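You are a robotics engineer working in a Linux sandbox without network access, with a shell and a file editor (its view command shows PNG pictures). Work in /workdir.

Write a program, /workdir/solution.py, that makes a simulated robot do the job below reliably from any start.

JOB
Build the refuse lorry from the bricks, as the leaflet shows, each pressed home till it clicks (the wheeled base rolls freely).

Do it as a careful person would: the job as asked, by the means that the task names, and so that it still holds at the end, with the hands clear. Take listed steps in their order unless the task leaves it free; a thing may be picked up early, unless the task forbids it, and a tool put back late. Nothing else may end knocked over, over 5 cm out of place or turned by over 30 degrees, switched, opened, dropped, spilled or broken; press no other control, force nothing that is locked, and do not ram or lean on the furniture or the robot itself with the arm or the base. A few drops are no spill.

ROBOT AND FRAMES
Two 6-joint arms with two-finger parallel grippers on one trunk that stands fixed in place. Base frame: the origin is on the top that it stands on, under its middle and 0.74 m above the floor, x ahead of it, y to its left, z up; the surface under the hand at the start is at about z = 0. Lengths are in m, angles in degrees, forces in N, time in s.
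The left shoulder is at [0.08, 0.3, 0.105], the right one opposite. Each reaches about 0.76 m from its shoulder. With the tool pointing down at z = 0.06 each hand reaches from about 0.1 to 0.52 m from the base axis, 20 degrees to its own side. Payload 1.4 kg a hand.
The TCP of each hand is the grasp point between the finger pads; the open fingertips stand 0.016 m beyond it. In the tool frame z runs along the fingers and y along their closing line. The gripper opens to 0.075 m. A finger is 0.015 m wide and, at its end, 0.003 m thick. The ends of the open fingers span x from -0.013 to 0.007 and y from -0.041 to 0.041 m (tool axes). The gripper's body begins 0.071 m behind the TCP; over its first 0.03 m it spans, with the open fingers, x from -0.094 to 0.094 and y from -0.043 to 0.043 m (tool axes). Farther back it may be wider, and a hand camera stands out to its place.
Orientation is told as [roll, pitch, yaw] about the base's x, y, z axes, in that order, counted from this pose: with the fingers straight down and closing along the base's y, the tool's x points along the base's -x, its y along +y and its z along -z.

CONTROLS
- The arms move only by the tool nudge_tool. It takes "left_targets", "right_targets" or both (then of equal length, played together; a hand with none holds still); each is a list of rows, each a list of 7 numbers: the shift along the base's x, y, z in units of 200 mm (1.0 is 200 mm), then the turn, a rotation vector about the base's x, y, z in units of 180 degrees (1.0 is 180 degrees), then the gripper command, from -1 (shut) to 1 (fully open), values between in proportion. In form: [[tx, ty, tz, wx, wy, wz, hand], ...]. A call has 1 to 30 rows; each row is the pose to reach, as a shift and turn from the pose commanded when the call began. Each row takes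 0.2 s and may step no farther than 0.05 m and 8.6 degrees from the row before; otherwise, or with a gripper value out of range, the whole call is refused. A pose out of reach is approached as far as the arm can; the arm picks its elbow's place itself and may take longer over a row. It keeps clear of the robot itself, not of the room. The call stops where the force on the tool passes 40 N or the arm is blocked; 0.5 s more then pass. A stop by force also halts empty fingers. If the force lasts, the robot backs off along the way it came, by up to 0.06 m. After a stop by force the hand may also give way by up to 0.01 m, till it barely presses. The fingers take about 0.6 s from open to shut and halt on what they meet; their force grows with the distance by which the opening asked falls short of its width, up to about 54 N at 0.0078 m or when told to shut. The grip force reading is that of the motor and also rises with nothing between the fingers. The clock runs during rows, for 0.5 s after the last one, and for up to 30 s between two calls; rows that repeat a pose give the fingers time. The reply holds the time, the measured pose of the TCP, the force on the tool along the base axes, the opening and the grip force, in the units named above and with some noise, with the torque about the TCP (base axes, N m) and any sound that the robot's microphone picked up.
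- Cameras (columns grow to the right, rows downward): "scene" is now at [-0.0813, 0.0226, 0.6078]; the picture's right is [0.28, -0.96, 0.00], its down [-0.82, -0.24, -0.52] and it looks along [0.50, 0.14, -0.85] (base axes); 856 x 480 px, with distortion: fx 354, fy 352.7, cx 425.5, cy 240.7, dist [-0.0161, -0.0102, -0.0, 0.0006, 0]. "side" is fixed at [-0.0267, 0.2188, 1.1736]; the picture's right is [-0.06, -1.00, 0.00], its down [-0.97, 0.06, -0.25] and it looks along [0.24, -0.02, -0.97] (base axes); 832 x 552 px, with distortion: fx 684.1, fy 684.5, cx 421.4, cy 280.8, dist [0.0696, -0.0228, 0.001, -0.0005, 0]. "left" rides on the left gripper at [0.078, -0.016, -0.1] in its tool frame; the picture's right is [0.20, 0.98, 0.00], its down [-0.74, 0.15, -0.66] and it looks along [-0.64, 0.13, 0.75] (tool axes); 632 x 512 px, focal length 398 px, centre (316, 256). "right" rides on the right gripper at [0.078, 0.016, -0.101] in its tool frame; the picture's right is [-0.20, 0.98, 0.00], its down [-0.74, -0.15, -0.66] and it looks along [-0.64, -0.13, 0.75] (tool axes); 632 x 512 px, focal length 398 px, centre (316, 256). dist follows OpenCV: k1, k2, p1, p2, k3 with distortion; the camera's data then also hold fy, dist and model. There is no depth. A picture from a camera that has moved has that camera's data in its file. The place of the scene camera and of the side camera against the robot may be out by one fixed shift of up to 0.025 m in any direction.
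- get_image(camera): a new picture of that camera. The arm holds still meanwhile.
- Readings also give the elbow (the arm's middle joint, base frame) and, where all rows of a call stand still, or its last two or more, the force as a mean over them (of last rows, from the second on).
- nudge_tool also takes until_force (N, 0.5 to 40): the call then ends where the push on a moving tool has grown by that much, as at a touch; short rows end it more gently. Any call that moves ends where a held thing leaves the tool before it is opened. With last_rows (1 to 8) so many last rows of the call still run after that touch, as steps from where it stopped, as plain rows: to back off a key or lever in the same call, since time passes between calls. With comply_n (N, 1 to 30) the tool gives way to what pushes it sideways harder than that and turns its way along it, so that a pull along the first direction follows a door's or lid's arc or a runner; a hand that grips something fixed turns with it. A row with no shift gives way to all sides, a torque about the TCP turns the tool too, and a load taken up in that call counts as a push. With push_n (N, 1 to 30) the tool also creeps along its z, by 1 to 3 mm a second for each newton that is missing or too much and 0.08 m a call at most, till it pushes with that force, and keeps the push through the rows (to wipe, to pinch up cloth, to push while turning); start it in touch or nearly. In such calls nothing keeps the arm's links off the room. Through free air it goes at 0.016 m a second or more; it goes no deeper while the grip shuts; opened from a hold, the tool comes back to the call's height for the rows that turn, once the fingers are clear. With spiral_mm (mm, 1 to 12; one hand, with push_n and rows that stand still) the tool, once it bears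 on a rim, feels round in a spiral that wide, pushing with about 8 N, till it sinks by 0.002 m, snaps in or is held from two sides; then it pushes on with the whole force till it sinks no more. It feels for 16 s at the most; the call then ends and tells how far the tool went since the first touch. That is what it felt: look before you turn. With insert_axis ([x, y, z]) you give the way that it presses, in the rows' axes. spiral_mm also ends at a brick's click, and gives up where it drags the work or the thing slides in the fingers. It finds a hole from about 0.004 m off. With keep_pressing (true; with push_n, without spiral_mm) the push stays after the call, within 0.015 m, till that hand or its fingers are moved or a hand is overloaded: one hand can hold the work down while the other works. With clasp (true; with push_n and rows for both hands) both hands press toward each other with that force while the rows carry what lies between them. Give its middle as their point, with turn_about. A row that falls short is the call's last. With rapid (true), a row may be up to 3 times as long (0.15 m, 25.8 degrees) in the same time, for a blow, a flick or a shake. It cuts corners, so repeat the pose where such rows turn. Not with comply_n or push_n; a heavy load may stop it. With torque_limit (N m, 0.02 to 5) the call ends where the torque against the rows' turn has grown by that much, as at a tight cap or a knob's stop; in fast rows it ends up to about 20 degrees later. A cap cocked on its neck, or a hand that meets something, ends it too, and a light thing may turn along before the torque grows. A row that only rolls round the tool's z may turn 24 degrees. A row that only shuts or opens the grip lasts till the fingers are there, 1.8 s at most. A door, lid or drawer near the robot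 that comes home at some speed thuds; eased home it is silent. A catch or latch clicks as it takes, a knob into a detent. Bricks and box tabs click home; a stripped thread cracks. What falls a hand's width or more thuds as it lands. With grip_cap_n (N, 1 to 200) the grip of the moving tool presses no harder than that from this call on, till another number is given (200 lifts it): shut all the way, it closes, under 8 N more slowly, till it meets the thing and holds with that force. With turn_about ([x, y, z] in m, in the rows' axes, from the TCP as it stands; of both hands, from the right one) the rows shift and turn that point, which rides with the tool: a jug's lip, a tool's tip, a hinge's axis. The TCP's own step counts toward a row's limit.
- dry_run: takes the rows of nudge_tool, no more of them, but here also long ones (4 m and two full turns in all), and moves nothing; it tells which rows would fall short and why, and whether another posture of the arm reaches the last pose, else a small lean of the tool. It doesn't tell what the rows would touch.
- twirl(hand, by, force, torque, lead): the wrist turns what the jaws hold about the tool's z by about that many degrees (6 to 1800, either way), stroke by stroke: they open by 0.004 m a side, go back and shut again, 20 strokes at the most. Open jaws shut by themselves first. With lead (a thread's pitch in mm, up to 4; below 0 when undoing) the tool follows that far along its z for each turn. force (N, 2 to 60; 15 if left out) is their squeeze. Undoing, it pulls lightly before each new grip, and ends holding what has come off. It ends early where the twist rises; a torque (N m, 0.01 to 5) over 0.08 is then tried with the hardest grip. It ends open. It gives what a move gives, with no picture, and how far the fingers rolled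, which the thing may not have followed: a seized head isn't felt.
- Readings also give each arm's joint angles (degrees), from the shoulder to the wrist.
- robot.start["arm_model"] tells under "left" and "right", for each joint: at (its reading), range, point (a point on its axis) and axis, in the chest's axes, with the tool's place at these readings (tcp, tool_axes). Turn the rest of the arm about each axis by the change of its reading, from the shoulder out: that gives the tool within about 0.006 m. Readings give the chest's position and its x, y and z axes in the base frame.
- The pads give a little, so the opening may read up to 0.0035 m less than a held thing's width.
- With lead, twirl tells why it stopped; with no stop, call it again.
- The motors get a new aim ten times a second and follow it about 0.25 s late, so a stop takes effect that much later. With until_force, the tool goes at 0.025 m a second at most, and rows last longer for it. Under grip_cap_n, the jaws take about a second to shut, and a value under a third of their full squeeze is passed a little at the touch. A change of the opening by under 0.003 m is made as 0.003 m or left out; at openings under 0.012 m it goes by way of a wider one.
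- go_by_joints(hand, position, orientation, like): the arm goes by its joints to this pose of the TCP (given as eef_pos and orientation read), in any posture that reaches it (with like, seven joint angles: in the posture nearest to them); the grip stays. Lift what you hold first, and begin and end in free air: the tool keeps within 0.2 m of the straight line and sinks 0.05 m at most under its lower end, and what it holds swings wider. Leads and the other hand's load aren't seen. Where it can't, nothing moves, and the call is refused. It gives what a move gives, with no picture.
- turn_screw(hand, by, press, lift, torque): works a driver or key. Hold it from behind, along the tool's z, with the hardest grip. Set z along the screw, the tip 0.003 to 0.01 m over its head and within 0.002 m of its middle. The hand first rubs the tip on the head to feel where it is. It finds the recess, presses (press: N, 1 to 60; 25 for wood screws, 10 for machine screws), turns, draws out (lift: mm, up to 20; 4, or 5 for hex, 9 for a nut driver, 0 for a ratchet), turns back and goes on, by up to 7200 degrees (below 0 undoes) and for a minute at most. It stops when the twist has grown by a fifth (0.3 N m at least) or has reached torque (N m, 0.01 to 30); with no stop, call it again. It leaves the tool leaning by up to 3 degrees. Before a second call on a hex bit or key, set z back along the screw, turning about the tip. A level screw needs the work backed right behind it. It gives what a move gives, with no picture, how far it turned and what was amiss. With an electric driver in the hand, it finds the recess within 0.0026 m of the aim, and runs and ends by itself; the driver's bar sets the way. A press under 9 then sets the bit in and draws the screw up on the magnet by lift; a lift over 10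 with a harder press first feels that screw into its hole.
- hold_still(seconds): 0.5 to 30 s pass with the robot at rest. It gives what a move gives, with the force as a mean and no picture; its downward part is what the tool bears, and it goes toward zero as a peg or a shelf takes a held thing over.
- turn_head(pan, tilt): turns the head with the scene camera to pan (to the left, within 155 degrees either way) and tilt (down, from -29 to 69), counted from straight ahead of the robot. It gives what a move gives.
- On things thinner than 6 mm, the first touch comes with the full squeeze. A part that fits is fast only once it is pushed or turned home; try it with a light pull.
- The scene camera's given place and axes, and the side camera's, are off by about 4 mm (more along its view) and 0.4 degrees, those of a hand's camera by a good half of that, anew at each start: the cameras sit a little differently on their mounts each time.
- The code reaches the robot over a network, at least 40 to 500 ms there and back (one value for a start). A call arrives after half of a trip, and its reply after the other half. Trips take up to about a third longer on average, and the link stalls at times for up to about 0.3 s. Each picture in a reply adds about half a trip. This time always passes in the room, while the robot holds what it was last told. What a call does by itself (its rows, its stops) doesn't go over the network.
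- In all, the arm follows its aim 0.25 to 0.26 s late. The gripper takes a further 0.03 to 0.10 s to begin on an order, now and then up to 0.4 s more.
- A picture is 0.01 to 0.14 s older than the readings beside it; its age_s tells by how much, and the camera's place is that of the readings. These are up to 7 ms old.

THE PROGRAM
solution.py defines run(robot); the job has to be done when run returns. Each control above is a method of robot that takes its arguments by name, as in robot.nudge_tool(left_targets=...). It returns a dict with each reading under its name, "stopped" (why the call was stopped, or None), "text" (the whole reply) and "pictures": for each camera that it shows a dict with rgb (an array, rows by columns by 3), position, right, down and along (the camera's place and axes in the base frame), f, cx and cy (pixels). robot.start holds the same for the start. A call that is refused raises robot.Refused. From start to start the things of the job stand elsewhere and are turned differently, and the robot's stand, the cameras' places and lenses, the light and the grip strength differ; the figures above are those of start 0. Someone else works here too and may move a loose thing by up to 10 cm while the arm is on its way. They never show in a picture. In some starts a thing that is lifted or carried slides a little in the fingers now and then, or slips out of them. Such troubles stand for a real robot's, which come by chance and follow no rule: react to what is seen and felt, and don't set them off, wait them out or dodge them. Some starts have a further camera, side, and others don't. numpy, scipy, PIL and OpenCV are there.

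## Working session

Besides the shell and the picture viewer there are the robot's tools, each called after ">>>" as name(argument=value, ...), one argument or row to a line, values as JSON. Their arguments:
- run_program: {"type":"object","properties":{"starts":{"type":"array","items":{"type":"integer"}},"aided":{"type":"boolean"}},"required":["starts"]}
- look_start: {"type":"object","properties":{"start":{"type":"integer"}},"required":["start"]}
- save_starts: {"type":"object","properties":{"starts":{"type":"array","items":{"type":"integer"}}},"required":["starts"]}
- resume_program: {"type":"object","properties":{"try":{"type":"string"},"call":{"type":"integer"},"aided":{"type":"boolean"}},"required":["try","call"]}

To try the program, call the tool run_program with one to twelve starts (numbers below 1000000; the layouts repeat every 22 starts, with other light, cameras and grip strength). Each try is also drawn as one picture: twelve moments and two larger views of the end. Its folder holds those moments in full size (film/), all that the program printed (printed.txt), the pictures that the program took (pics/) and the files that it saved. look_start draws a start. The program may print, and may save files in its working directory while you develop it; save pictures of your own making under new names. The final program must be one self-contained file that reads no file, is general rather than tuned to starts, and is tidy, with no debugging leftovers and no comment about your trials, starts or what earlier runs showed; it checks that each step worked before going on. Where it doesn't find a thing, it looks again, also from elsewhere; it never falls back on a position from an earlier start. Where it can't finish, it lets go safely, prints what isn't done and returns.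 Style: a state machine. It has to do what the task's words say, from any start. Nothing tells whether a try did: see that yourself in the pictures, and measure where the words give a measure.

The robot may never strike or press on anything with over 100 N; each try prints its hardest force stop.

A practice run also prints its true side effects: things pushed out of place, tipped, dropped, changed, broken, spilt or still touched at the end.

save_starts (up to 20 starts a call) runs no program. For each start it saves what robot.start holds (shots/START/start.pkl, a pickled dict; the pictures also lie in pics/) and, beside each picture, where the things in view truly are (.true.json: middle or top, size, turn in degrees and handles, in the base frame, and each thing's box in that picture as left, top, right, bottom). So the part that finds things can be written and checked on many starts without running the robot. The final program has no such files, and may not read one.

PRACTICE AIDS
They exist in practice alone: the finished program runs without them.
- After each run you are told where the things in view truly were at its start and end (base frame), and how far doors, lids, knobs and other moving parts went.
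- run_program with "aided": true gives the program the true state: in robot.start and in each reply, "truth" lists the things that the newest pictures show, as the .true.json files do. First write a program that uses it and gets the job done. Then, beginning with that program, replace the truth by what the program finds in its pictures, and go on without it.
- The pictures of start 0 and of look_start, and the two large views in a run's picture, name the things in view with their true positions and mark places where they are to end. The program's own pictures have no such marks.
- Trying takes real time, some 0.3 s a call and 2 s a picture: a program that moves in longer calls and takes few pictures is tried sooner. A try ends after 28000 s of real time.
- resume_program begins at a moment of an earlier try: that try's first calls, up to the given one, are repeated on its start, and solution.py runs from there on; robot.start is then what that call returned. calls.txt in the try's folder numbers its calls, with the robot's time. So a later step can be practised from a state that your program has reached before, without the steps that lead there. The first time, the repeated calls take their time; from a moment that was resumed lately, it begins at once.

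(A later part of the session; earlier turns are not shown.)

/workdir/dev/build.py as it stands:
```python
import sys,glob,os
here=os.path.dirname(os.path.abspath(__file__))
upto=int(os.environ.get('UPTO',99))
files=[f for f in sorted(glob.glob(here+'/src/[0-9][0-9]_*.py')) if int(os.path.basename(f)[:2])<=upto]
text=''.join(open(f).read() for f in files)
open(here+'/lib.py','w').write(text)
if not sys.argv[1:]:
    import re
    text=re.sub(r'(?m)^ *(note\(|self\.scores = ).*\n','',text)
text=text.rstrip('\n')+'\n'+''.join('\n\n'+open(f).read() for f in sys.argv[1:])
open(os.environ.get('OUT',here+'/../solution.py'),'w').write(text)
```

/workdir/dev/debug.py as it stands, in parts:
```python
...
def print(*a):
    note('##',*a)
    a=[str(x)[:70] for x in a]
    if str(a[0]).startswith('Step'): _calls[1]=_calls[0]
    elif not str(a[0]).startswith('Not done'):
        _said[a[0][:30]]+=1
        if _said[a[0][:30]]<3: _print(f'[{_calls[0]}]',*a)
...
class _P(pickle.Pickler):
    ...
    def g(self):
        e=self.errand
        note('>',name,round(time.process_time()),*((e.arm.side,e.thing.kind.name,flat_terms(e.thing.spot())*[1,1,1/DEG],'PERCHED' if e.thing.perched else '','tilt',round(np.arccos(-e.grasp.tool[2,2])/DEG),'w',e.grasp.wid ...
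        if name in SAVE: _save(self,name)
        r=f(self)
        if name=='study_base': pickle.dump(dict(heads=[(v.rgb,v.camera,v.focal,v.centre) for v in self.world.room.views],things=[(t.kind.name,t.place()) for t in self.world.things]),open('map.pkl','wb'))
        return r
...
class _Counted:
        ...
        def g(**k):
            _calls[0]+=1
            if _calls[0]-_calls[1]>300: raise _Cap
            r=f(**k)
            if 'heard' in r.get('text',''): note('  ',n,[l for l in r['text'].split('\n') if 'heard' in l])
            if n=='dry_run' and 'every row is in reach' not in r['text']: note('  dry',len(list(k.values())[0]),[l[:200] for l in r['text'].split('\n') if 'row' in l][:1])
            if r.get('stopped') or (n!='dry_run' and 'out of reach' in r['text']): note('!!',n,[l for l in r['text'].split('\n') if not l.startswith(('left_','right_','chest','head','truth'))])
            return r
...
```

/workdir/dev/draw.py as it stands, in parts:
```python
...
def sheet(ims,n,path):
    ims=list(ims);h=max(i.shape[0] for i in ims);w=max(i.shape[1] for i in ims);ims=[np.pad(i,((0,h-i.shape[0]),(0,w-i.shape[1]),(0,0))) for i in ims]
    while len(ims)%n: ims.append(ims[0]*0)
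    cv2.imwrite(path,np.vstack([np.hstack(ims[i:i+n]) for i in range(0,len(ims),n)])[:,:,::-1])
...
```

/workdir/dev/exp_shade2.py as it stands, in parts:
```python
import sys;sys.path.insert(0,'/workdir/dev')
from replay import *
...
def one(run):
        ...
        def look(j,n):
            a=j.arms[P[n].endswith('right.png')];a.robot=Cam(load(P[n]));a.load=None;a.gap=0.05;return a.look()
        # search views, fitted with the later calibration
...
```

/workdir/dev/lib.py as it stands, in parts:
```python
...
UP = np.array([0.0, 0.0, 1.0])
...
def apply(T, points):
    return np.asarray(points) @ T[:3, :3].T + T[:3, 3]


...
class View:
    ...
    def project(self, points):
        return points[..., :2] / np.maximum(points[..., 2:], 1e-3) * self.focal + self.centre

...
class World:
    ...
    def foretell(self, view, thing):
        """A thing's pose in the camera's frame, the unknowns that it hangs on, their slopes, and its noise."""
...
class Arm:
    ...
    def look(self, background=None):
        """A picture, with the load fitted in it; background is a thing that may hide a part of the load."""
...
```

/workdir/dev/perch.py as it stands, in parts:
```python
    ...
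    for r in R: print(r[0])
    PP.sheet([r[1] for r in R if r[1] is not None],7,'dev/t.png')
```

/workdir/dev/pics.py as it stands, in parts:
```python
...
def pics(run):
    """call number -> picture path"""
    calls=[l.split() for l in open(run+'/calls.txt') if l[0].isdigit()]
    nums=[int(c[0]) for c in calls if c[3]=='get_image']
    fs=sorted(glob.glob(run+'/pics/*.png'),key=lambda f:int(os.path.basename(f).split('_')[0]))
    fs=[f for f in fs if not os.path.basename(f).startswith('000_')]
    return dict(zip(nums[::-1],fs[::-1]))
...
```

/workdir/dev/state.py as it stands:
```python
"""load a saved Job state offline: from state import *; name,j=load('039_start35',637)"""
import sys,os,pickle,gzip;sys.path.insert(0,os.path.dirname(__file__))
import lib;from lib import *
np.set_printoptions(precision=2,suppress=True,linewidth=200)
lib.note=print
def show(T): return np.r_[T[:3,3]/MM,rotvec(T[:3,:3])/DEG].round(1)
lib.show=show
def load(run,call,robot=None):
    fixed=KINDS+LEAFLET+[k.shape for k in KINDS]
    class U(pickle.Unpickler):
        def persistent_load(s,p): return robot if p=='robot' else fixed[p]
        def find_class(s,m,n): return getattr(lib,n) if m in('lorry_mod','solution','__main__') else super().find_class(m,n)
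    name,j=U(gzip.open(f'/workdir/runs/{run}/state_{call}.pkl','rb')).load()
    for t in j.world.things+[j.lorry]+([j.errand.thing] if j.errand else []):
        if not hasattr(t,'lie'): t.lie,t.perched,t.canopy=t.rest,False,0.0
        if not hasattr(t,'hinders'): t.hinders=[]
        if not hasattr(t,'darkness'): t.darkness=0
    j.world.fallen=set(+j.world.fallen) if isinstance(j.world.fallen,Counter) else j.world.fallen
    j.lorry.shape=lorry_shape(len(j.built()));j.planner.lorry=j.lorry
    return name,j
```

>>> run_program(
  starts=[424,425,426,427,428,429,430,431,432,433,435,436],
)

```text
start 424: the program ran to its end; ended at 1272 s after 864 calls; force stops 0; side effects: none; picture: runs/065_start424/film.png
truly, at the start (base frame, m): dark grey wheeled base middle [0.322, 0.168, 0.018], turned 0.0 degrees; green two-by-four brick middle [0.341, 0.502, 0.012], turned -50.0 degrees; green two-by-four brick middle [0.142, 0.224, 0.012], turned 33.0 degrees; black two-by-four building plate middle [0.322, -0.238, 0.005], turned -22.0 degrees; black two-by-four building plate middle [0.25, -0.005, 0.005], turned -66.0 degrees; orange two-by-four brick middle [0.144, -0.114, 0.012], turned 29.0 degrees; white two-by-four building plate middle [0.117, 0.432, 0.005], turned 102.0 degrees; white two-by-four building plate middle [0.156, 0.588, 0.005], turned 139.0 degrees; green two-by-four brick middle [0.251, 0.702, 0.012], turned 62.0 degrees; green two-by-four brick middle [0.297, 0.59, 0.012], turned -77.0 degrees; green two-by-four sloped brick middle [0.185, 0.103, 0.012], turned -131.0 degrees; green two-by-four brick middle [0.235, -0.246, 0.012], turned 47.0 degrees; orange one-by-four brick middle [0.228, 0.492, 0.012], turned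 -34.0 degrees; orange one-by-four brick middle [0.33, 0.304, 0.012], turned -162.0 degrees; white one-by-four window frame middle [0.231, 0.404, 0.021], turned -90.0 degrees; grey two-by-four building tile middle [0.354, 0.416, 0.003], turned -124.0 degrees
truly, at the end (base frame, m): dark grey wheeled base middle [0.363, 0.207, 0.018], turned 72.0 degrees; green two-by-four brick middle [0.348, 0.212, 0.044], turned -108.0 degrees; green two-by-four brick middle [0.378, 0.202, 0.069], turned 71.0 degrees; black two-by-four building plate middle [0.348, 0.161, 0.037], turned -19.0 degrees; black two-by-four building plate middle [0.378, 0.252, 0.037], turned 162.0 degrees; orange two-by-four brick middle [0.348, 0.161, 0.05], turned -19.0 degrees; white two-by-four building plate middle [0.358, 0.192, 0.057], turned -19.0 degrees; white two-by-four building plate middle [0.368, 0.222, 0.057], turned 162.0 degrees; green two-by-four brick middle [0.348, 0.212, 0.069], turned 71.0 degrees; green two-by-four brick middle [0.378, 0.202, 0.044], turned -109.0 degrees; green two-by-four sloped brick middle [0.368, 0.222, 0.089], turned 71.0 degrees; green two-by-four brick middle [0.358, 0.192, 0.089], turned -19.0 degrees; orange one-by-four brick middle [0.351, 0.169, 0.069], turned 161.0 degrees; orange one-by-four brick middle [0.351, 0.169, 0.089], turned -19.0 degrees; white one-by-four window frame middle [0.345, 0.154, 0.079], turned 161.0 degrees; grey two-by-four building tile middle [0.358, 0.192, 0.099], turned 162.0 degrees
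[179] bring: the black plate sits badly in the fingers
[356] reach: the left arm has no free way
[679] descend: the way to the blue 2x2 brick is no longer free
placed 20 clicks 20 calls 864 cpu 50

start 425: the program ran to its end; ended at 1610 s after 871 calls; force stops 0; side effects: none; picture: runs/065_start425/film.png
truly, at the start (base frame, m): dark grey wheeled base middle [0.331, 0.231, 0.018], turned -24.0 degrees; green two-by-four brick middle [0.257, 0.462, 0.012], turned 100.0 degrees; green two-by-four brick middle [0.149, 0.11, 0.012], turned 114.0 degrees; black two-by-four building plate middle [0.577, -0.08, 0.005], turned -78.0 degrees; black two-by-four building plate middle [0.443, -0.088, 0.005], turned -8.0 degrees; orange two-by-four brick middle [0.379, 0.039, 0.012], turned 26.0 degrees; white two-by-four building plate middle [0.471, 0.343, 0.005], turned -147.0 degrees; white two-by-four building plate middle [0.309, 0.626, 0.005], turned 169.0 degrees; green two-by-four brick middle [0.522, 0.655, 0.012], turned -6.0 degrees; green two-by-four brick middle [0.504, 0.524, 0.012], turned 89.0 degrees; green two-by-four sloped brick middle [0.283, 0.036, 0.012], turned 99.0 degrees; green two-by-four brick middle [0.328, -0.15, 0.012], turned -63.0 degrees; orange one-by-four brick middle [0.215, 0.752, 0.012], turned 51.0 degrees; white one-by-four window frame middle [0.441, 0.699, 0.021], turned -15.0 degrees; grey two-by-four building tile middle [0.452, 0.425, 0.003], turned -21.0 degrees; orange two-by-four building plate middle [0.105, -0.008, 0.005], turned 23.0 degrees
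truly, at the end (base frame, m): dark grey wheeled base middle [0.334, 0.24, 0.018], turned -102.0 degrees; green two-by-four brick middle [0.318, 0.244, 0.044], turned 78.0 degrees; green two-by-four brick middle [0.35, 0.237, 0.044], turned -102.0 degrees; black two-by-four building plate middle [0.324, 0.193, 0.037], turned -12.0 degrees; black two-by-four building plate middle [0.344, 0.287, 0.037], turned 168.0 degrees; orange two-by-four brick middle [0.324, 0.193, 0.05], turned -12.0 degrees; white two-by-four building plate middle [0.331, 0.225, 0.057], turned -12.0 degrees; white two-by-four building plate middle [0.337, 0.256, 0.057], turned 168.0 degrees; green two-by-four brick middle [0.331, 0.225, 0.089], turned 168.0 degrees; green two-by-four brick middle [0.318, 0.244, 0.069], turned -102.0 degrees; green two-by-four sloped brick middle [0.338, 0.256, 0.089], turned 78.0 degrees; green two-by-four brick middle [0.35, 0.237, 0.069], turned 78.0 degrees; orange one-by-four brick middle [0.325, 0.201, 0.069], turned 168.0 degrees; orange one-by-four brick middle [0.325, 0.201, 0.089], turned -12.0 degrees; white one-by-four window frame middle [0.322, 0.185, 0.079], turned 168.0 degrees; grey two-by-four building tile middle [0.331, 0.225, 0.099], turned 168.0 degrees
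[203] descend: the fingers did not get down beside the black plate
[521] reach: the orange 1x4 brick is not where it was
placed 20 clicks 20 calls 871 cpu 50

start 426: the program ran to its end; ended at 1621 s after 987 calls; force stops 1, the hardest at 40 N; side effects: none; picture: runs/065_start426/film.png
truly, at the start (base frame, m): dark grey wheeled base middle [0.312, 0.183, 0.018], turned -84.0 degrees; green two-by-four brick middle [0.269, 0.365, 0.012], turned 37.0 degrees; green two-by-four brick middle [0.419, 0.178, 0.012], turned -63.0 degrees; black two-by-four building plate middle [0.174, 0.113, 0.005], turned 4.0 degrees; black two-by-four building plate middle [0.28, -0.131, 0.005], turned 144.0 degrees; orange two-by-four brick middle [0.417, 0.063, 0.012], turned 42.0 degrees; white two-by-four building plate middle [0.592, 0.463, 0.005], turned 133.0 degrees; white two-by-four building plate middle [0.196, 0.31, 0.005], turned -89.0 degrees; green two-by-four brick middle [0.414, 0.295, 0.012], turned -25.0 degrees; green two-by-four brick middle [0.245, 0.691, 0.012], turned -128.0 degrees; green two-by-four sloped brick middle [0.172, 0.212, 0.012], turned -127.0 degrees; green two-by-four brick middle [0.21, -0.232, 0.012], turned -96.0 degrees; orange one-by-four brick middle [0.103, 0.558, 0.012], turned 35.0 degrees; orange one-by-four brick middle [0.142, 0.41, 0.012], turned 27.0 degrees; white one-by-four window frame middle [0.202, 0.569, 0.021], turned 55.0 degrees; grey two-by-four building tile middle [0.226, 0.459, 0.003], turned -159.0 degrees
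truly, at the end (base frame, m): dark grey wheeled base middle [0.335, 0.183, 0.018], turned -114.0 degrees; green two-by-four brick middle [0.35, 0.177, 0.044], turned -114.0 degrees; green two-by-four brick middle [0.35, 0.177, 0.069], turned 66.0 degrees; black two-by-four building plate middle [0.355, 0.227, 0.037], turned 156.0 degrees; black two-by-four building plate middle [0.316, 0.14, 0.037], turned -24.0 degrees; orange two-by-four brick middle [0.316, 0.14, 0.05], turned 156.0 degrees; white two-by-four building plate middle [0.342, 0.198, 0.057], turned 156.0 degrees; white two-by-four building plate middle [0.329, 0.169, 0.057], turned -24.0 degrees; green two-by-four brick middle [0.32, 0.19, 0.044], turned 66.0 degrees; green two-by-four brick middle [0.32, 0.19, 0.069], turned -114.0 degrees; green two-by-four sloped brick middle [0.342, 0.198, 0.089], turned 66.0 degrees; green two-by-four brick middle [0.329, 0.169, 0.089], turned 156.0 degrees; orange one-by-four brick middle [0.319, 0.147, 0.069], turned 156.0 degrees; orange one-by-four brick middle [0.319, 0.147, 0.089], turned 156.0 degrees; white one-by-four window frame middle [0.313, 0.132, 0.079], turned 156.0 degrees; grey two-by-four building tile middle [0.329, 0.169, 0.099], turned -24.0 degrees
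[559] reach: the left arm has no free way
[595] reach: the left arm has no free way
[616] descend: the left arm fell short: out of reach
[626] descend: the left arm fell short: out of reach
placed 20 clicks 20 calls 987 cpu 56

start 427: the program ran to its end; ended at 1476 s after 908 calls; force stops 0; side effects: none; picture: runs/065_start427/film.png
truly, at the start (base frame, m): dark grey wheeled base middle [0.329, 0.262, 0.018], turned 81.0 degrees; green two-by-four brick middle [0.318, 0.416, 0.012], turned -102.0 degrees; green two-by-four brick middle [0.42, -0.027, 0.012], turned -99.0 degrees; black two-by-four building plate middle [0.47, -0.139, 0.005], turned -14.0 degrees; black two-by-four building plate middle [0.12, -0.053, 0.005], turned 154.0 degrees; orange two-by-four brick middle [0.42, 0.158, 0.012], turned -5.0 degrees; white two-by-four building plate middle [0.218, 0.646, 0.005], turned -152.0 degrees; white two-by-four building plate middle [0.445, 0.546, 0.005], turned -179.0 degrees; green two-by-four brick middle [0.369, 0.681, 0.012], turned 104.0 degrees; green two-by-four brick middle [0.24, 0.519, 0.012], turned -40.0 degrees; green two-by-four sloped brick middle [0.265, -0.027, 0.012], turned -60.0 degrees; green two-by-four brick middle [0.413, 0.091, 0.012], turned 43.0 degrees; orange one-by-four brick middle [0.425, 0.469, 0.012], turned -150.0 degrees; orange one-by-four brick middle [0.232, 0.286, 0.012], turned 129.0 degrees; white one-by-four window frame middle [0.213, 0.362, 0.021], turned -43.0 degrees; grey two-by-four building tile middle [0.45, 0.345, 0.003], turned -138.0 degrees
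truly, at the end (base frame, m): dark grey wheeled base middle [0.348, 0.222, 0.018], turned 72.0 degrees; green two-by-four brick middle [0.363, 0.216, 0.044], turned -108.0 degrees; green two-by-four brick middle [0.363, 0.216, 0.069], turned 71.0 degrees; black two-by-four building plate middle [0.333, 0.176, 0.037], turned -19.0 degrees; black two-by-four building plate middle [0.363, 0.267, 0.037], turned -19.0 degrees; orange two-by-four brick middle [0.333, 0.176, 0.05], turned -18.0 degrees; white two-by-four building plate middle [0.353, 0.237, 0.057], turned 161.0 degrees; white two-by-four building plate middle [0.343, 0.206, 0.057], turned -19.0 degrees; green two-by-four brick middle [0.343, 0.206, 0.089], turned -19.0 degrees; green two-by-four brick middle [0.333, 0.227, 0.069], turned -109.0 degrees; green two-by-four sloped brick middle [0.353, 0.237, 0.089], turned 71.0 degrees; green two-by-four brick middle [0.333, 0.227, 0.044], turned 71.0 degrees; orange one-by-four brick middle [0.335, 0.184, 0.069], turned -19.0 degrees; orange one-by-four brick middle [0.335, 0.184, 0.089], turned 161.0 degrees; white one-by-four window frame middle [0.33, 0.168, 0.079], turned -19.0 degrees; grey two-by-four building tile middle [0.343, 0.206, 0.099], turned 162.0 degrees
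[150] descend: the black plate is not where it was
[737] bring: the blue 2x2 brick sits badly in the fingers
placed 20 clicks 20 calls 908 cpu 53

start 428: the program ran to its end; ended at 1631 s after 944 calls; force stops 0; side effects: none; picture: runs/065_start428/film.png
truly, at the start (base frame, m): dark grey wheeled base middle [0.37, 0.083, 0.018], turned -3.0 degrees; green two-by-four brick middle [0.318, 0.224, 0.012], turned 20.0 degrees; green two-by-four brick middle [0.209, 0.027, 0.012], turned 65.0 degrees; black two-by-four building plate middle [0.164, -0.311, 0.005], turned 89.0 degrees; black two-by-four building plate middle [0.32, -0.408, 0.005], turned 104.0 degrees; orange two-by-four brick middle [0.419, -0.076, 0.012], turned -100.0 degrees; white two-by-four building plate middle [0.322, 0.295, 0.005], turned -8.0 degrees; white two-by-four building plate middle [0.406, 0.248, 0.005], turned 77.0 degrees; green two-by-four brick middle [0.059, 0.512, 0.012], turned 124.0 degrees; green two-by-four brick middle [0.453, 0.357, 0.012], turned -20.0 degrees; green two-by-four sloped brick middle [0.351, -0.21, 0.012], turned -80.0 degrees; green two-by-four brick middle [0.155, -0.115, 0.012], turned 99.0 degrees; orange one-by-four brick middle [0.112, 0.052, 0.012], turned -52.0 degrees; orange one-by-four brick middle [0.357, 0.414, 0.012], turned -119.0 degrees; white one-by-four window frame middle [0.247, 0.253, 0.021], turned 69.0 degrees; grey two-by-four building tile middle [0.229, 0.4, 0.003], turned -157.0 degrees
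truly, at the end (base frame, m): dark grey wheeled base middle [0.342, 0.11, 0.018], turned 54.0 degrees; green two-by-four brick middle [0.329, 0.12, 0.044], turned 54.0 degrees; green two-by-four brick middle [0.329, 0.12, 0.069], turned -126.0 degrees; black two-by-four building plate middle [0.37, 0.149, 0.037], turned -36.0 degrees; black two-by-four building plate middle [0.313, 0.071, 0.037], turned -36.0 degrees; orange two-by-four brick middle [0.313, 0.071, 0.05], turned 144.0 degrees; white two-by-four building plate middle [0.332, 0.097, 0.057], turned 144.0 degrees; white two-by-four building plate middle [0.351, 0.123, 0.057], turned -36.0 degrees; green two-by-four brick middle [0.355, 0.101, 0.044], turned -126.0 degrees; green two-by-four brick middle [0.355, 0.101, 0.069], turned 54.0 degrees; green two-by-four sloped brick middle [0.351, 0.123, 0.089], turned 54.0 degrees; green two-by-four brick middle [0.332, 0.097, 0.089], turned 144.0 degrees; orange one-by-four brick middle [0.318, 0.078, 0.089], turned 144.0 degrees; orange one-by-four brick middle [0.318, 0.078, 0.069], turned 144.0 degrees; white one-by-four window frame middle [0.309, 0.065, 0.079], turned 144.0 degrees; grey two-by-four building tile middle [0.332, 0.097, 0.099], turned -36.0 degrees
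[125] reach: the right arm has no free way
[240] reach: the orange 2x4 brick is not where it was
[764] bring: the blue 2x2 brick sits badly in the fingers
placed 20 clicks 20 calls 944 cpu 58

start 429: the program ran to its end; ended at 2278 s after 1213 calls; force stops 0; side effects: none; picture: runs/065_start429/film.png
truly, at the start (base frame, m): dark grey wheeled base middle [0.356, 0.227, 0.018], turned -73.0 degrees; green two-by-four brick middle [0.485, 0.253, 0.012], turned -133.0 degrees; green two-by-four brick middle [0.401, -0.121, 0.012], turned 71.0 degrees; black two-by-four building plate middle [0.335, 0.057, 0.005], turned -173.0 degrees; black two-by-four building plate middle [0.384, -0.015, 0.005], turned -178.0 degrees; orange two-by-four brick middle [0.477, -0.016, 0.012], turned -140.0 degrees; white two-by-four building plate middle [0.267, 0.678, 0.005], turned -86.0 degrees; white two-by-four building plate middle [0.413, 0.419, 0.005], turned -148.0 degrees; green two-by-four brick middle [0.585, 0.614, 0.012], turned -83.0 degrees; green two-by-four brick middle [0.158, 0.429, 0.012], turned 126.0 degrees; green two-by-four sloped brick middle [0.164, 0.185, 0.012], turned 135.0 degrees; green two-by-four brick middle [0.154, 0.068, 0.012], turned 64.0 degrees; orange one-by-four brick middle [0.132, 0.646, 0.012], turned 65.0 degrees; orange one-by-four brick middle [0.187, 0.348, 0.012], turned -176.0 degrees; white one-by-four window frame middle [0.437, 0.525, 0.021], turned -83.0 degrees; grey two-by-four building tile middle [0.612, 0.517, 0.003], turned 53.0 degrees
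truly, at the end (base frame, m): dark grey wheeled base middle [0.353, 0.245, 0.018], turned -102.0 degrees; green two-by-four brick middle [0.337, 0.248, 0.044], turned -102.0 degrees; green two-by-four brick middle [0.369, 0.242, 0.069], turned -102.0 degrees; black two-by-four building plate middle [0.363, 0.292, 0.037], turned -12.0 degrees; black two-by-four building plate middle [0.343, 0.198, 0.037], turned 168.0 degrees; orange two-by-four brick middle [0.343, 0.198, 0.05], turned 168.0 degrees; white two-by-four building plate middle [0.356, 0.261, 0.057], turned -12.0 degrees; white two-by-four building plate middle [0.35, 0.229, 0.057], turned -12.0 degrees; green two-by-four brick middle [0.35, 0.229, 0.089], turned 168.0 degrees; green two-by-four brick middle [0.337, 0.248, 0.069], turned -102.0 degrees; green two-by-four sloped brick middle [0.356, 0.261, 0.089], turned 78.0 degrees; green two-by-four brick middle [0.369, 0.242, 0.044], turned -102.0 degrees; orange one-by-four brick middle [0.344, 0.206, 0.069], turned 168.0 degrees; orange one-by-four brick middle [0.344, 0.206, 0.089], turned -12.0 degrees; white one-by-four window frame middle [0.341, 0.19, 0.079], turned -12.0 degrees; grey two-by-four building tile middle [0.35, 0.229, 0.099], turned 168.0 degrees
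[77] grip: the wheeled base does not show in the hand
[78] The wheeled base has fallen.
[104] grip: the green 2x4 brick does not show in the hand
[105] The green 2x4 brick has fallen.
[130] grip: the green 2x4 brick does not show in the hand
[131] The green 2x4 brick has fallen.
[244] descend: the black plate is not where it was
[272] bring: the left arm fell short: stopped in row 9 (left hand): the held
[273] The black plate has fallen.
[611] descend: the fingers did not get down beside the green 2x4 brick
[777] bring: the left arm fell short: stopped in row 13 (left hand): the hel
[778] The window frame has fallen.
[840] reach: the window frame is not where it was
[854] put_down: there is no room for the window frame
[857] put_down: the left arm fell short: stopped in row 7 (left hand): the h
[858] The window frame has fallen.
[862] reach: the window frame is not where it was
[1073] descend: the fingers did not get down beside the blue 2x2 brick
placed 20 clicks 20 calls 1213 cpu 87

start 430: the program ran to its end; ended at 1807 s after 1053 calls; force stops 0; side effects: none; picture: runs/065_start430/film.png
truly, at the start (base frame, m): dark grey wheeled base middle [0.314, -0.135, 0.018], turned 73.0 degrees; green two-by-four brick middle [0.164, 0.086, 0.012], turned -136.0 degrees; green two-by-four brick middle [0.36, -0.485, 0.012], turned -32.0 degrees; black two-by-four building plate middle [0.425, -0.191, 0.005], turned -56.0 degrees; black two-by-four building plate middle [0.183, -0.416, 0.005], turned -85.0 degrees; orange two-by-four brick middle [0.379, 0.024, 0.012], turned -42.0 degrees; white two-by-four building plate middle [0.085, 0.106, 0.005], turned -65.0 degrees; white two-by-four building plate middle [0.261, 0.025, 0.005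], turned -66.0 degrees; green two-by-four brick middle [0.208, 0.377, 0.012], turned -80.0 degrees; green two-by-four brick middle [0.361, 0.32, 0.012], turned -4.0 degrees; green two-by-four sloped brick middle [0.365, -0.384, 0.012], turned 92.0 degrees; green two-by-four brick middle [0.279, -0.272, 0.012], turned 98.0 degrees; orange one-by-four brick middle [0.434, 0.118, 0.012], turned 9.0 degrees; orange one-by-four brick middle [0.354, 0.205, 0.012], turned -76.0 degrees; white one-by-four window frame middle [0.239, 0.137, 0.021], turned 85.0 degrees; grey two-by-four building tile middle [0.518, 0.186, 0.003], turned -27.0 degrees
truly, at the end (base frame, m): dark grey wheeled base middle [0.313, -0.138, 0.018], turned 138.0 degrees; green two-by-four brick middle [0.303, -0.149, 0.069], turned 138.0 degrees; green two-by-four brick middle [0.324, -0.126, 0.044], turned 138.0 degrees; black two-by-four building plate middle [0.349, -0.17, 0.037], turned 48.0 degrees; black two-by-four building plate middle [0.278, -0.105, 0.037], turned 48.0 degrees; orange two-by-four brick middle [0.349, -0.17, 0.05], turned 48.0 degrees; white two-by-four building plate middle [0.301, -0.127, 0.057], turned 48.0 degrees; white two-by-four building plate middle [0.325, -0.148, 0.057], turned -132.0 degrees; green two-by-four brick middle [0.325, -0.148, 0.089], turned 48.0 degrees; green two-by-four brick middle [0.324, -0.126, 0.069], turned -42.0 degrees; green two-by-four sloped brick middle [0.302, -0.127, 0.089], turned 138.0 degrees; green two-by-four brick middle [0.303, -0.149, 0.044], turned 138.0 degrees; orange one-by-four brick middle [0.343, -0.164, 0.069], turned -132.0 degrees; orange one-by-four brick middle [0.343, -0.165, 0.089], turned 48.0 degrees;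 white one-by-four window frame middle [0.355, -0.175, 0.079], turned -132.0 degrees; grey two-by-four building tile middle [0.325, -0.148, 0.099], turned -132.0 degrees
[226] reach: the orange 2x4 brick is not where it was
[632] bring: the orange 1x4 brick sits badly in the fingers
[701] bring: the window frame sits badly in the fingers
placed 20 clicks 20 calls 1053 cpu 64

start 431: the program ran to its end; ended at 1459 s after 940 calls; force stops 0; side effects: none; picture: runs/065_start431/film.png
truly, at the start (base frame, m): dark grey wheeled base middle [0.326, 0.237, 0.018], turned -82.0 degrees; green two-by-four brick middle [0.091, 0.578, 0.012], turned 30.0 degrees; green two-by-four brick middle [0.206, 0.304, 0.012], turned 97.0 degrees; black two-by-four building plate middle [0.429, -0.018, 0.005], turned -152.0 degrees; black two-by-four building plate middle [0.377, -0.136, 0.005], turned -142.0 degrees; orange two-by-four brick middle [0.345, -0.236, 0.012], turned 171.0 degrees; white two-by-four building plate middle [0.591, 0.62, 0.005], turned 91.0 degrees; white two-by-four building plate middle [0.252, 0.397, 0.005], turned -13.0 degrees; green two-by-four brick middle [0.189, 0.588, 0.012], turned 152.0 degrees; green two-by-four brick middle [0.527, 0.536, 0.012], turned -42.0 degrees; green two-by-four sloped brick middle [0.136, 0.037, 0.012], turned 64.0 degrees; green two-by-four brick middle [0.219, 0.166, 0.012], turned 16.0 degrees; orange one-by-four brick middle [0.158, 0.455, 0.012], turned 51.0 degrees; orange one-by-four brick middle [0.299, 0.527, 0.012], turned 116.0 degrees; white one-by-four window frame middle [0.273, 0.618, 0.021], turned -174.0 degrees; grey two-by-four building tile middle [0.409, 0.477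, 0.003], turned -6.0 degrees
truly, at the end (base frame, m): dark grey wheeled base middle [0.367, 0.227, 0.018], turned -109.0 degrees; green two-by-four brick middle [0.352, 0.232, 0.069], turned -109.0 degrees; green two-by-four brick middle [0.382, 0.222, 0.069], turned -109.0 degrees; black two-by-four building plate middle [0.383, 0.273, 0.037], turned 161.0 degrees; black two-by-four building plate middle [0.352, 0.182, 0.037], turned 161.0 degrees; orange two-by-four brick middle [0.352, 0.182, 0.05], turned 161.0 degrees; white two-by-four building plate middle [0.373, 0.242, 0.057], turned 161.0 degrees; white two-by-four building plate middle [0.362, 0.212, 0.057], turned 161.0 degrees; green two-by-four brick middle [0.382, 0.222, 0.044], turned 71.0 degrees; green two-by-four brick middle [0.362, 0.212, 0.089], turned 161.0 degrees; green two-by-four sloped brick middle [0.373, 0.242, 0.089], turned 71.0 degrees; green two-by-four brick middle [0.352, 0.232, 0.044], turned 71.0 degrees; orange one-by-four brick middle [0.354, 0.189, 0.089], turned 161.0 degrees; orange one-by-four brick middle [0.354, 0.189, 0.069], turned -19.0 degrees; white one-by-four window frame middle [0.349, 0.174, 0.079], turned -19.0 degrees; grey two-by-four building tile middle [0.362, 0.212, 0.099], turned 161.0 degrees
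[201] put_down: the right arm fell short: stopped in row 7 (right hand): the
[202] The black plate has fallen.
[472] put_down: the left arm fell short: stopped in row 6 (left hand): the h
[473] The green 2x4 brick has fallen.
placed 20 clicks 20 calls 940 cpu 60

start 432: the program ran to its end; ended at 1508 s after 878 calls; force stops 0; side effects: none; picture: runs/065_start432/film.png
truly, at the start (base frame, m): dark grey wheeled base middle [0.371, 0.271, 0.018], turned -131.0 degrees; green two-by-four brick middle [0.605, 0.546, 0.012], turned 131.0 degrees; green two-by-four brick middle [0.307, 0.144, 0.012], turned 164.0 degrees; black two-by-four building plate middle [0.389, -0.091, 0.005], turned -67.0 degrees; black two-by-four building plate middle [0.435, -0.213, 0.005], turned 26.0 degrees; orange two-by-four brick middle [0.25, 0.47, 0.012], turned -143.0 degrees; white two-by-four building plate middle [0.223, 0.661, 0.005], turned -19.0 degrees; white two-by-four building plate middle [0.46, 0.601, 0.005], turned 64.0 degrees; green two-by-four brick middle [0.43, 0.439, 0.012], turned -41.0 degrees; green two-by-four brick middle [0.231, 0.757, 0.012], turned 65.0 degrees; green two-by-four sloped brick middle [0.233, 0.042, 0.012], turned -170.0 degrees; green two-by-four brick middle [0.469, 0.012, 0.012], turned -125.0 degrees; orange one-by-four brick middle [0.355, 0.575, 0.012], turned 177.0 degrees; orange one-by-four brick middle [0.141, 0.255, 0.012], turned 114.0 degrees; white one-by-four window frame middle [0.382, 0.737, 0.021], turned -134.0 degrees; grey two-by-four building tile middle [0.217, 0.538, 0.003], turned 8.0 degrees
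truly, at the end (base frame, m): dark grey wheeled base middle [0.377, 0.281, 0.018], turned -98.0 degrees; green two-by-four brick middle [0.375, 0.266, 0.089], turned -8.0 degrees; green two-by-four brick middle [0.361, 0.284, 0.044], turned -98.0 degrees; black two-by-four building plate middle [0.384, 0.329, 0.037], turned 172.0 degrees; black two-by-four building plate middle [0.37, 0.234, 0.037], turned -8.0 degrees; orange two-by-four brick middle [0.37, 0.234, 0.05], turned -8.0 degrees; white two-by-four building plate middle [0.374, 0.266, 0.057], turned 172.0 degrees; white two-by-four building plate middle [0.379, 0.297, 0.057], turned -8.0 degrees; green two-by-four brick middle [0.393, 0.279, 0.044], turned -98.0 degrees; green two-by-four brick middle [0.393, 0.279, 0.069], turned -98.0 degrees; green two-by-four sloped brick middle [0.379, 0.297, 0.089], turned 82.0 degrees; green two-by-four brick middle [0.361, 0.284, 0.069], turned -98.0 degrees; orange one-by-four brick middle [0.371, 0.242, 0.069], turned -8.0 degrees; orange one-by-four brick middle [0.371, 0.242, 0.089], turned 172.0 degrees; white one-by-four window frame middle [0.369, 0.226, 0.079], turned -8.0 degrees; grey two-by-four building tile middle [0.375, 0.266, 0.099], turned 172.0 degrees
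[539] reach: the left arm fell short: out of reach
[545] reach: the left arm has no free way
[796] bring: the yellow tile sits badly in the fingers
placed 20 clicks 20 calls 878 cpu 51

start 433: the program ran to its end; ended at 1825 s after 1029 calls; force stops 0; side effects: none; picture: runs/065_start433/film.png
truly, at the start (base frame, m): dark grey wheeled base middle [0.294, -0.088, 0.018], turned -76.0 degrees; green two-by-four brick middle [0.611, 0.204, 0.012], turned -71.0 degrees; green two-by-four brick middle [0.451, -0.175, 0.012], turned 95.0 degrees; black two-by-four building plate middle [0.209, -0.239, 0.005], turned -172.0 degrees; black two-by-four building plate middle [0.46, -0.454, 0.005], turned -9.0 degrees; orange two-by-four brick middle [0.285, -0.394, 0.012], turned -143.0 degrees; white two-by-four building plate middle [0.107, -0.029, 0.005], turned -71.0 degrees; white two-by-four building plate middle [0.157, 0.225, 0.005], turned -2.0 degrees; green two-by-four brick middle [0.423, 0.352, 0.012], turned -113.0 degrees; green two-by-four brick middle [0.243, 0.237, 0.012], turned 1.0 degrees; green two-by-four sloped brick middle [0.195, -0.46, 0.012], turned 125.0 degrees; green two-by-four brick middle [0.347, -0.309, 0.012], turned 167.0 degrees; orange one-by-four brick middle [0.19, -0.04, 0.012], turned 71.0 degrees; orange one-by-four brick middle [0.404, 0.086, 0.012], turned -28.0 degrees; white one-by-four window frame middle [0.202, 0.386, 0.021], turned -139.0 degrees; grey two-by-four building tile middle [0.415, 0.0, 0.003], turned -142.0 degrees
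truly, at the end (base frame, m): dark grey wheeled base middle [0.291, -0.079, 0.018], turned -60.0 degrees; green two-by-four brick middle [0.3, -0.093, 0.089], turned 30.0 degrees; green two-by-four brick middle [0.305, -0.071, 0.044], turned 120.0 degrees; black two-by-four building plate middle [0.268, -0.037, 0.037], turned -150.0 degrees; black two-by-four building plate middle [0.315, -0.12, 0.037], turned 30.0 degrees; orange two-by-four brick middle [0.315, -0.12, 0.05], turned -150.0 degrees; white two-by-four building plate middle [0.299, -0.093, 0.057], turned 30.0 degrees; white two-by-four building plate middle [0.284, -0.065, 0.057], turned 30.0 degrees; green two-by-four brick middle [0.305, -0.071, 0.069], turned 120.0 degrees; green two-by-four brick middle [0.278, -0.087, 0.069], turned -60.0 degrees; green two-by-four sloped brick middle [0.284, -0.065, 0.089], turned 120.0 degrees; green two-by-four brick middle [0.278, -0.087, 0.044], turned -60.0 degrees; orange one-by-four brick middle [0.311, -0.113, 0.069], turned -150.0 degrees; orange one-by-four brick middle [0.311, -0.113, 0.089], turned -150.0 degrees; white one-by-four window frame middle [0.319, -0.127, 0.079], turned 30.0 degrees; grey two-by-four building tile middle [0.3, -0.093, 0.099], turned 30.0 degrees
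[272] descend: the white plate is not where it was
[428] descend: the fingers did not get down beside the green 2x4 brick
[521] descend: the fingers did not get down beside the green 2x4 brick
placed 20 clicks 20 calls 1029 cpu 68

start 435: the program ran to its end; ended at 1367 s after 884 calls; force stops 0; side effects: none; picture: runs/065_start435/film.png
truly, at the start (base frame, m): dark grey wheeled base middle [0.375, 0.217, 0.018], turned 91.0 degrees; green two-by-four brick middle [0.475, 0.246, 0.012], turned 130.0 degrees; green two-by-four brick middle [0.487, 0.169, 0.012], turned 166.0 degrees; black two-by-four building plate middle [0.253, 0.034, 0.005], turned 136.0 degrees; black two-by-four building plate middle [0.201, -0.038, 0.005], turned 2.0 degrees; orange two-by-four brick middle [0.219, 0.153, 0.012], turned -76.0 degrees; white two-by-four building plate middle [0.605, 0.595, 0.005], turned -63.0 degrees; white two-by-four building plate middle [0.336, 0.448, 0.005], turned 18.0 degrees; green two-by-four brick middle [0.527, 0.488, 0.012], turned -97.0 degrees; green two-by-four brick middle [0.178, 0.322, 0.012], turned 178.0 degrees; green two-by-four sloped brick middle [0.093, 0.154, 0.012], turned -91.0 degrees; green two-by-four brick middle [0.282, -0.18, 0.012], turned -42.0 degrees; orange one-by-four brick middle [0.243, 0.28, 0.012], turned -79.0 degrees; orange one-by-four brick middle [0.148, 0.538, 0.012], turned 9.0 degrees; white one-by-four window frame middle [0.274, 0.679, 0.021], turned -173.0 degrees; grey two-by-four building tile middle [0.382, 0.35, 0.003], turned 71.0 degrees
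truly, at the end (base frame, m): dark grey wheeled base middle [0.358, 0.271, 0.018], turned 85.0 degrees; green two-by-four brick middle [0.342, 0.272, 0.044], turned 85.0 degrees; black two-by-four building plate middle [0.362, 0.319, 0.037], turned -5.0 degrees; black two-by-four building plate middle [0.354, 0.223, 0.037], turned -5.0 degrees; orange two-by-four brick middle [0.354, 0.223, 0.05], turned 175.0 degrees; white two-by-four building plate middle [0.359, 0.287, 0.057], turned -5.0 degrees; white two-by-four building plate middle [0.356, 0.255, 0.057], turned 175.0 degrees; green two-by-four brick middle [0.374, 0.269, 0.069], turned -95.0 degrees; green two-by-four brick middle [0.342, 0.272, 0.069], turned 85.0 degrees; green two-by-four sloped brick middle [0.359, 0.287, 0.089], turned 85.0 degrees; green two-by-four brick middle [0.356, 0.255, 0.089], turned -5.0 degrees; orange one-by-four brick middle [0.354, 0.231, 0.089], turned -5.0 degrees; orange one-by-four brick middle [0.354, 0.231, 0.069], turned 175.0 degrees; white one-by-four window frame middle [0.353, 0.215, 0.079], turned -5.0 degrees; grey two-by-four building tile middle [0.357, 0.255, 0.099], turned 175.0 degrees; orange two-by-four building plate middle [0.354, 0.223, 0.101], turned 175.0 degrees
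[80] grip: the wheeled base does not show in the hand
[81] The wheeled base has fallen.
[130] reach: the green 2x4 brick is not where it was
[434] reach: the left arm has no free way
[440] reach: the left arm has no free way
[540] bring: the orange 1x4 brick sits badly in the fingers
placed 20 clicks 20 calls 884 cpu 56

start 436: the program ran to its end; ended at 1468 s after 922 calls; force stops 0; side effects: none; picture: runs/065_start436/film.png
truly, at the start (base frame, m): dark grey wheeled base middle [0.258, 0.106, 0.018], turned 115.0 degrees; green two-by-four brick middle [0.353, 0.358, 0.012], turned 131.0 degrees; green two-by-four brick middle [-0.022, -0.115, 0.012], turned 139.0 degrees; black two-by-four building plate middle [0.183, -0.287, 0.005], turned -24.0 degrees; black two-by-four building plate middle [0.268, -0.167, 0.005], turned 85.0 degrees; orange two-by-four brick middle [0.351, -0.027, 0.012], turned 41.0 degrees; white two-by-four building plate middle [0.365, 0.266, 0.005], turned -180.0 degrees; white two-by-four building plate middle [0.196, 0.316, 0.005], turned -155.0 degrees; green two-by-four brick middle [0.472, 0.498, 0.012], turned 48.0 degrees; green two-by-four brick middle [0.122, 0.057, 0.012], turned -173.0 degrees; green two-by-four sloped brick middle [0.105, -0.137, 0.012], turned 128.0 degrees; green two-by-four brick middle [0.461, -0.24, 0.012], turned 34.0 degrees; orange one-by-four brick middle [0.266, 0.481, 0.012], turned -43.0 degrees; orange one-by-four brick middle [0.375, 0.13, 0.012], turned 68.0 degrees; white one-by-four window frame middle [0.432, 0.368, 0.021], turned 99.0 degrees; grey two-by-four building tile middle [0.505, 0.385, 0.003], turned -106.0 degrees
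truly, at the end (base frame, m): dark grey wheeled base middle [0.306, 0.133, 0.018], turned 54.0 degrees; green two-by-four brick middle [0.293, 0.143, 0.044], turned 54.0 degrees; green two-by-four brick middle [0.296, 0.12, 0.089], turned 144.0 degrees; black two-by-four building plate middle [0.277, 0.094, 0.037], turned -36.0 degrees; black two-by-four building plate middle [0.334, 0.172, 0.037], turned -36.0 degrees; orange two-by-four brick middle [0.277, 0.094, 0.05], turned 144.0 degrees; white two-by-four building plate middle [0.296, 0.12, 0.057], turned -36.0 degrees; white two-by-four building plate middle [0.315, 0.146, 0.057], turned -36.0 degrees; green two-by-four brick middle [0.319, 0.124, 0.044], turned -126.0 degrees; green two-by-four brick middle [0.319, 0.124, 0.069], turned 54.0 degrees; green two-by-four sloped brick middle [0.315, 0.146, 0.089], turned 54.0 degrees; green two-by-four brick middle [0.293, 0.142, 0.069], turned -126.0 degrees; orange one-by-four brick middle [0.282, 0.101, 0.089], turned 144.0 degrees; orange one-by-four brick middle [0.282, 0.101, 0.069], turned -36.0 degrees; white one-by-four window frame middle [0.272, 0.088, 0.079], turned -36.0 degrees; grey two-by-four building tile middle [0.296, 0.12, 0.099], turned 144.0 degrees
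placed 20 clicks 20 calls 922 cpu 58
```

```bash
cd /workdir && export OMP_NUM_THREADS=1; for s in 261 264; do echo == $s; grep -n "##\|> plan_tipping\|> tip_out\|> search" runs/061_start$s/notes.txt | tail -12 | cut -c1-110; ls runs/061_start$s/state_* | sed 's/.*state_//; s/.pkl//' | sort -n | tail -6 | tr '\n' ' '; done; sed -n 116,146p dev/src/46_world.py
```

```text
== 261
664:[880] > plan_tipping 87
667:[884] ## descend: the wheeled base is not where it was
670:[888] > search 89
671:[894] > plan_tipping 93
679:[904] > tip_out 94
683:[919] > search 95
687:[1050] > plan_tipping 114
695:[1061] > tip_out 115
699:[1075] > search 116
700:[1211] > plan_tipping 134
708:[1222] > tip_out 135
712:[1236] > search 136
802 815 836 847 867 884 == 264
702:[1304] ## reach: the wheeled base is not where it was
705:[1307] > search 181
706:[1324] > plan_tipping 188
708:[1327] ## reach: the wheeled base is not where it was
711:[1330] > search 192
712:[1343] > plan_tipping 197
714:[1346] ## reach: the wheeled base is not where it was
717:[1349] > search 198
718:[1363] > plan_tipping 202
726:[1373] > tip_out 205
727:[1377] ## tip_out: there is no room to tilt the lorry
732:[1385] > search 207
1060 1269 1304 1327 1346 1377 
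    def fit_freely(self, kind, ceiling):
        """The best fit of a part at any slant, from starts drawn by chance."""
        view, shape, hull, chance = self.view, kind.shape, kind.shape.hull(), np.random.default_rng(self.mask.sum())
        loose = np.diag(np.square([8 * MM] * 3 + [12 * DEG] * 3))

        def start(lie, slant):
            turn = flat(0, 0, chance.uniform(0, 2 * np.pi))
            T = turn @ exp6(np.r_[0, 0, 0, chance.uniform(-slant, slant, 2), 0]) @ lie
            return self.hung_over(hull, T[:3, :3], ceiling)

        def jolted(seen):
            centre = shift(*apply(seen, hull.mean(0)))
            jolt = exp6(np.r_[centre[:3, 3] * chance.normal(0, 0.04), chance.normal(0, 10 * DEG, 3)])
            return centre @ jolt @ inv(centre) @ seen

        def best_of(starts, count):
            fits = []
            for _, seen in sorted((view.slide(shape, seen, 18) for seen in starts), key=lambda s: -s[0])[:count]:
                seen = view.fit(shape, seen, seen, loose, (), (8, 6, 5, 4, 3, 3)).seen
                fit = view.fit(shape, seen, seen, loose, (), (3, 2, 2))
                fits.append(fit if self.overlap(hull, fit.seen) > 0.55 else Fit(fit.seen))
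            return max(fits, key=Fit.evidence)

        starts = [start(kind.lies[i % 2 * chance.integers(len(kind.lies))], 36 * DEG * (i % 5 > 0))
                  for i in range(1600)]
        fit = best_of(sorted(starts, key=lambda seen: -self.overlap(hull, seen))[:60], 8)
        return best_of([fit.seen] + [jolted(fit.seen) for _ in range(30)], 5)


class World:
```

```bash
cd /workdir && export OMP_NUM_THREADS=1 && grep "##" runs/061_start261/notes.txt | tail -9 | cut -c1-120; grep "##" runs/061_start264/notes.txt | tail -14 | head -8| cut -c1-120; cat > /tmp/v.py <<'E'
import sys;sys.path.insert(0,'/workdir/dev');from replay import *
import state,lib
lib.note=lambda *a:None
ims=[]
for run,call,a,b in (('061_start261',884,884,1050),('061_start264',1060,1060,1269)):
    _,j=state.load(run,call);P=pics('runs/'+run);got=[]
    for n in sorted(P):
        if not a<n<=b or 'scene' in P[n]: continue
        arm=j.arms[P[n].endswith('right.png')];arm.robot=Cam(load(P[n]));arm.load=None;v=arm.look()
        seen=j.world.foretell(v,j.lorry)[0];c=apply(seen,UP*0.08);px=v.project(c)
        if c[2]>0.05 and np.linalg.norm(c)<0.3 and 80<px[0]<550 and 60<px[1]<330: got.append((n,v.rgb))
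    print(run,[g[0] for g in got])
    for n,im in got[::max(len(got)//4,1)][:4]:
        im=cv2.resize(im[:410],None,fx=0.5,fy=0.5);cv2.putText(im,str(n),(5,20),0,0.7,(255,0,0),2);ims.append(im)
sheet(ims,4,'dev/t.png')
E
python3 /tmp/v.py
```

```text
[788] ## Step 5: the green 2x4 brick is in its place.
[802] ## put_down: the left arm fell short: stopped in row 4 (left hand): the held thing left the tool; the commanded po
[803] ## The green 2x4 brick has fallen.
[838] ## Step 5: the green 2x4 brick is in its place.
[847] ## put_down: there is no room for the green sloped brick
[866] ## DROP 9 [-9.  2.  0.]
[867] ## bring: test drop
[868] ## The green sloped brick has fallen.
[884] ## descend: the wheeled base is not where it was
[948] ## descend: the fingers did not get down beside the green 2x4 brick
[995] ## Step 5: the green 2x4 brick is in its place.
[1005] ## DROP 9 [-9.  7.  0.]
[1006] ## bring: test drop
[1007] ## The green sloped brick has fallen.
[1021] ## reach: the wheeled base is not where it was
[1038] ## reach: the wheeled base is not where it was
[1049] ## descend: the wheeled base is not where it was
061_start261 [888, 890, 894, 896, 898, 904, 915, 919, 944, 1011, 1042]
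061_start264 [1063, 1065, 1067, 1085, 1087, 1091, 1101, 1105, 1119, 1178]
```

View /workdir/dev/t.png

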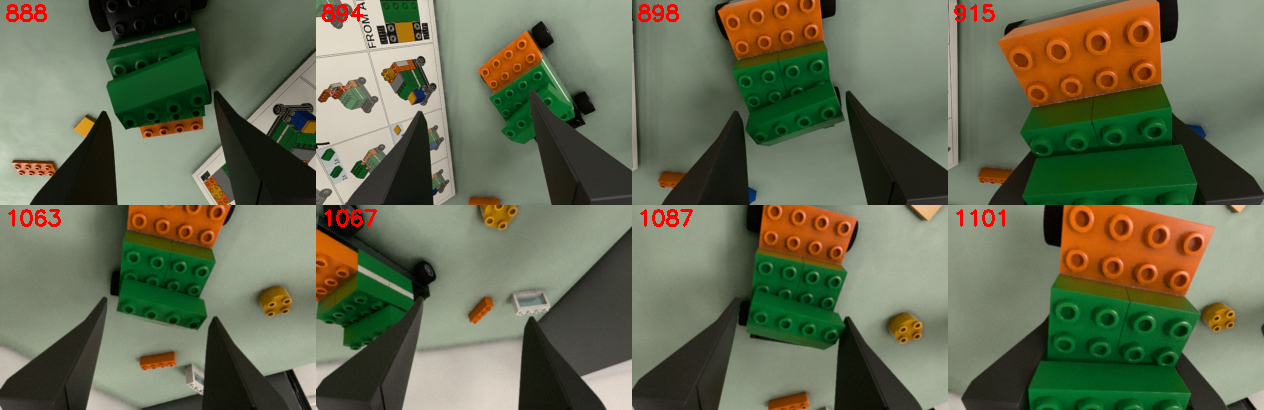

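```bash
cd /workdir && n=0; for d in runs/04[0689]_* runs/058_* runs/060_* runs/06[45]_*; do [ -f $d/notes.txt ] || continue; n=$((n+1)); f=$(grep -c "has fallen" $d/notes.txt); p=$(grep -c "PERCHED" $d/notes.txt); t=$(grep -c "> plan_tipping" $d/notes.txt); i=$(grep -c "is not in its place" $d/notes.txt); echo "$d $f $p $t $i"; done | awk '{n++; f+=$2; if ($3+$4+$5>0) print} END {print n" runs, "f" drops"}'; grep -h -B0 "PERCHED" runs/058_*/notes.txt runs/06[045]_*/notes.txt | cut -c1-140 | head; echo; cat runs/058_*/notes.txt runs/06[045]_*/notes.txt | grep "##" | grep -v "Step" | sed 's/^\[[0-9]*\] ## //; s/the \(green\|black\|white\|orange\|blue\|yellow\|grey\|window\|wheeled\)[a-z0-9 ]*\(brick\|plate\|tile\|frame\|base\)/X/I; s/left\|right/A/g; s/row [0-9]*/row/; s/[0-9]* mm/N mm/' | cut -c1-90 | sort | uniq -c | sort -rn | head -24
```

```text
runs/058_start310 0 0 2 1
96 runs, 49 drops

     53 reach: the A arm has no free way
     37 reach: X is not where it was
     28 X has fallen.
     23 bring: X sits badly in the fingers
     18 descend: the fingers did not get down beside X
     11 bring: the A arm fell short: stopped in row (A hand): the held thing A the tool; the comma
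      9 grip: X does not show in the hand
      9 descend: the A arm fell short: out of reach
      8 put_down: the A arm fell short: stopped in row (A hand): the held thing A the tool; the co
      8 descend: X is not where it was
      5 descend: the way to X is no longer free
      4 put_down: there is no room for X
      3 grip: X is stuck fast
      2 recover: the A arm fell short: out of reach
      2 reach: the A arm fell short: out of reach
      2 put_down: something lies under X
      2 Not done: step 9, blue 2x2 brick.
      1 try_lifting: the lorry has slipped from under the part
      1 recover: the A arm fell short: stopped in row (A hand): the force on the tool passed its l
      1 inspect: X is not in its place
      1 choose_part: no hand can get at X
      1 bring: the lorry is not where it was
      1 Not done: step 8, orange plate.
      1 Not done: step 8, grey tile.
```

```bash
cd /workdir && python3 dev/build.py && python3 -m py_compile solution.py && awk 'length>120' solution.py | wc -l && python3 /tmp/unused.py; grep -n -i "note(\|scores\|pickle\|truth\|debug\|trial\|aided\|layout\|\bopen(" solution.py; cp solution.py dev/solution_final_063.py; md5sum solution.py
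```

```text
0
[]
b8eb49d5176a2a02f73c058ab927bf59  solution.py
```

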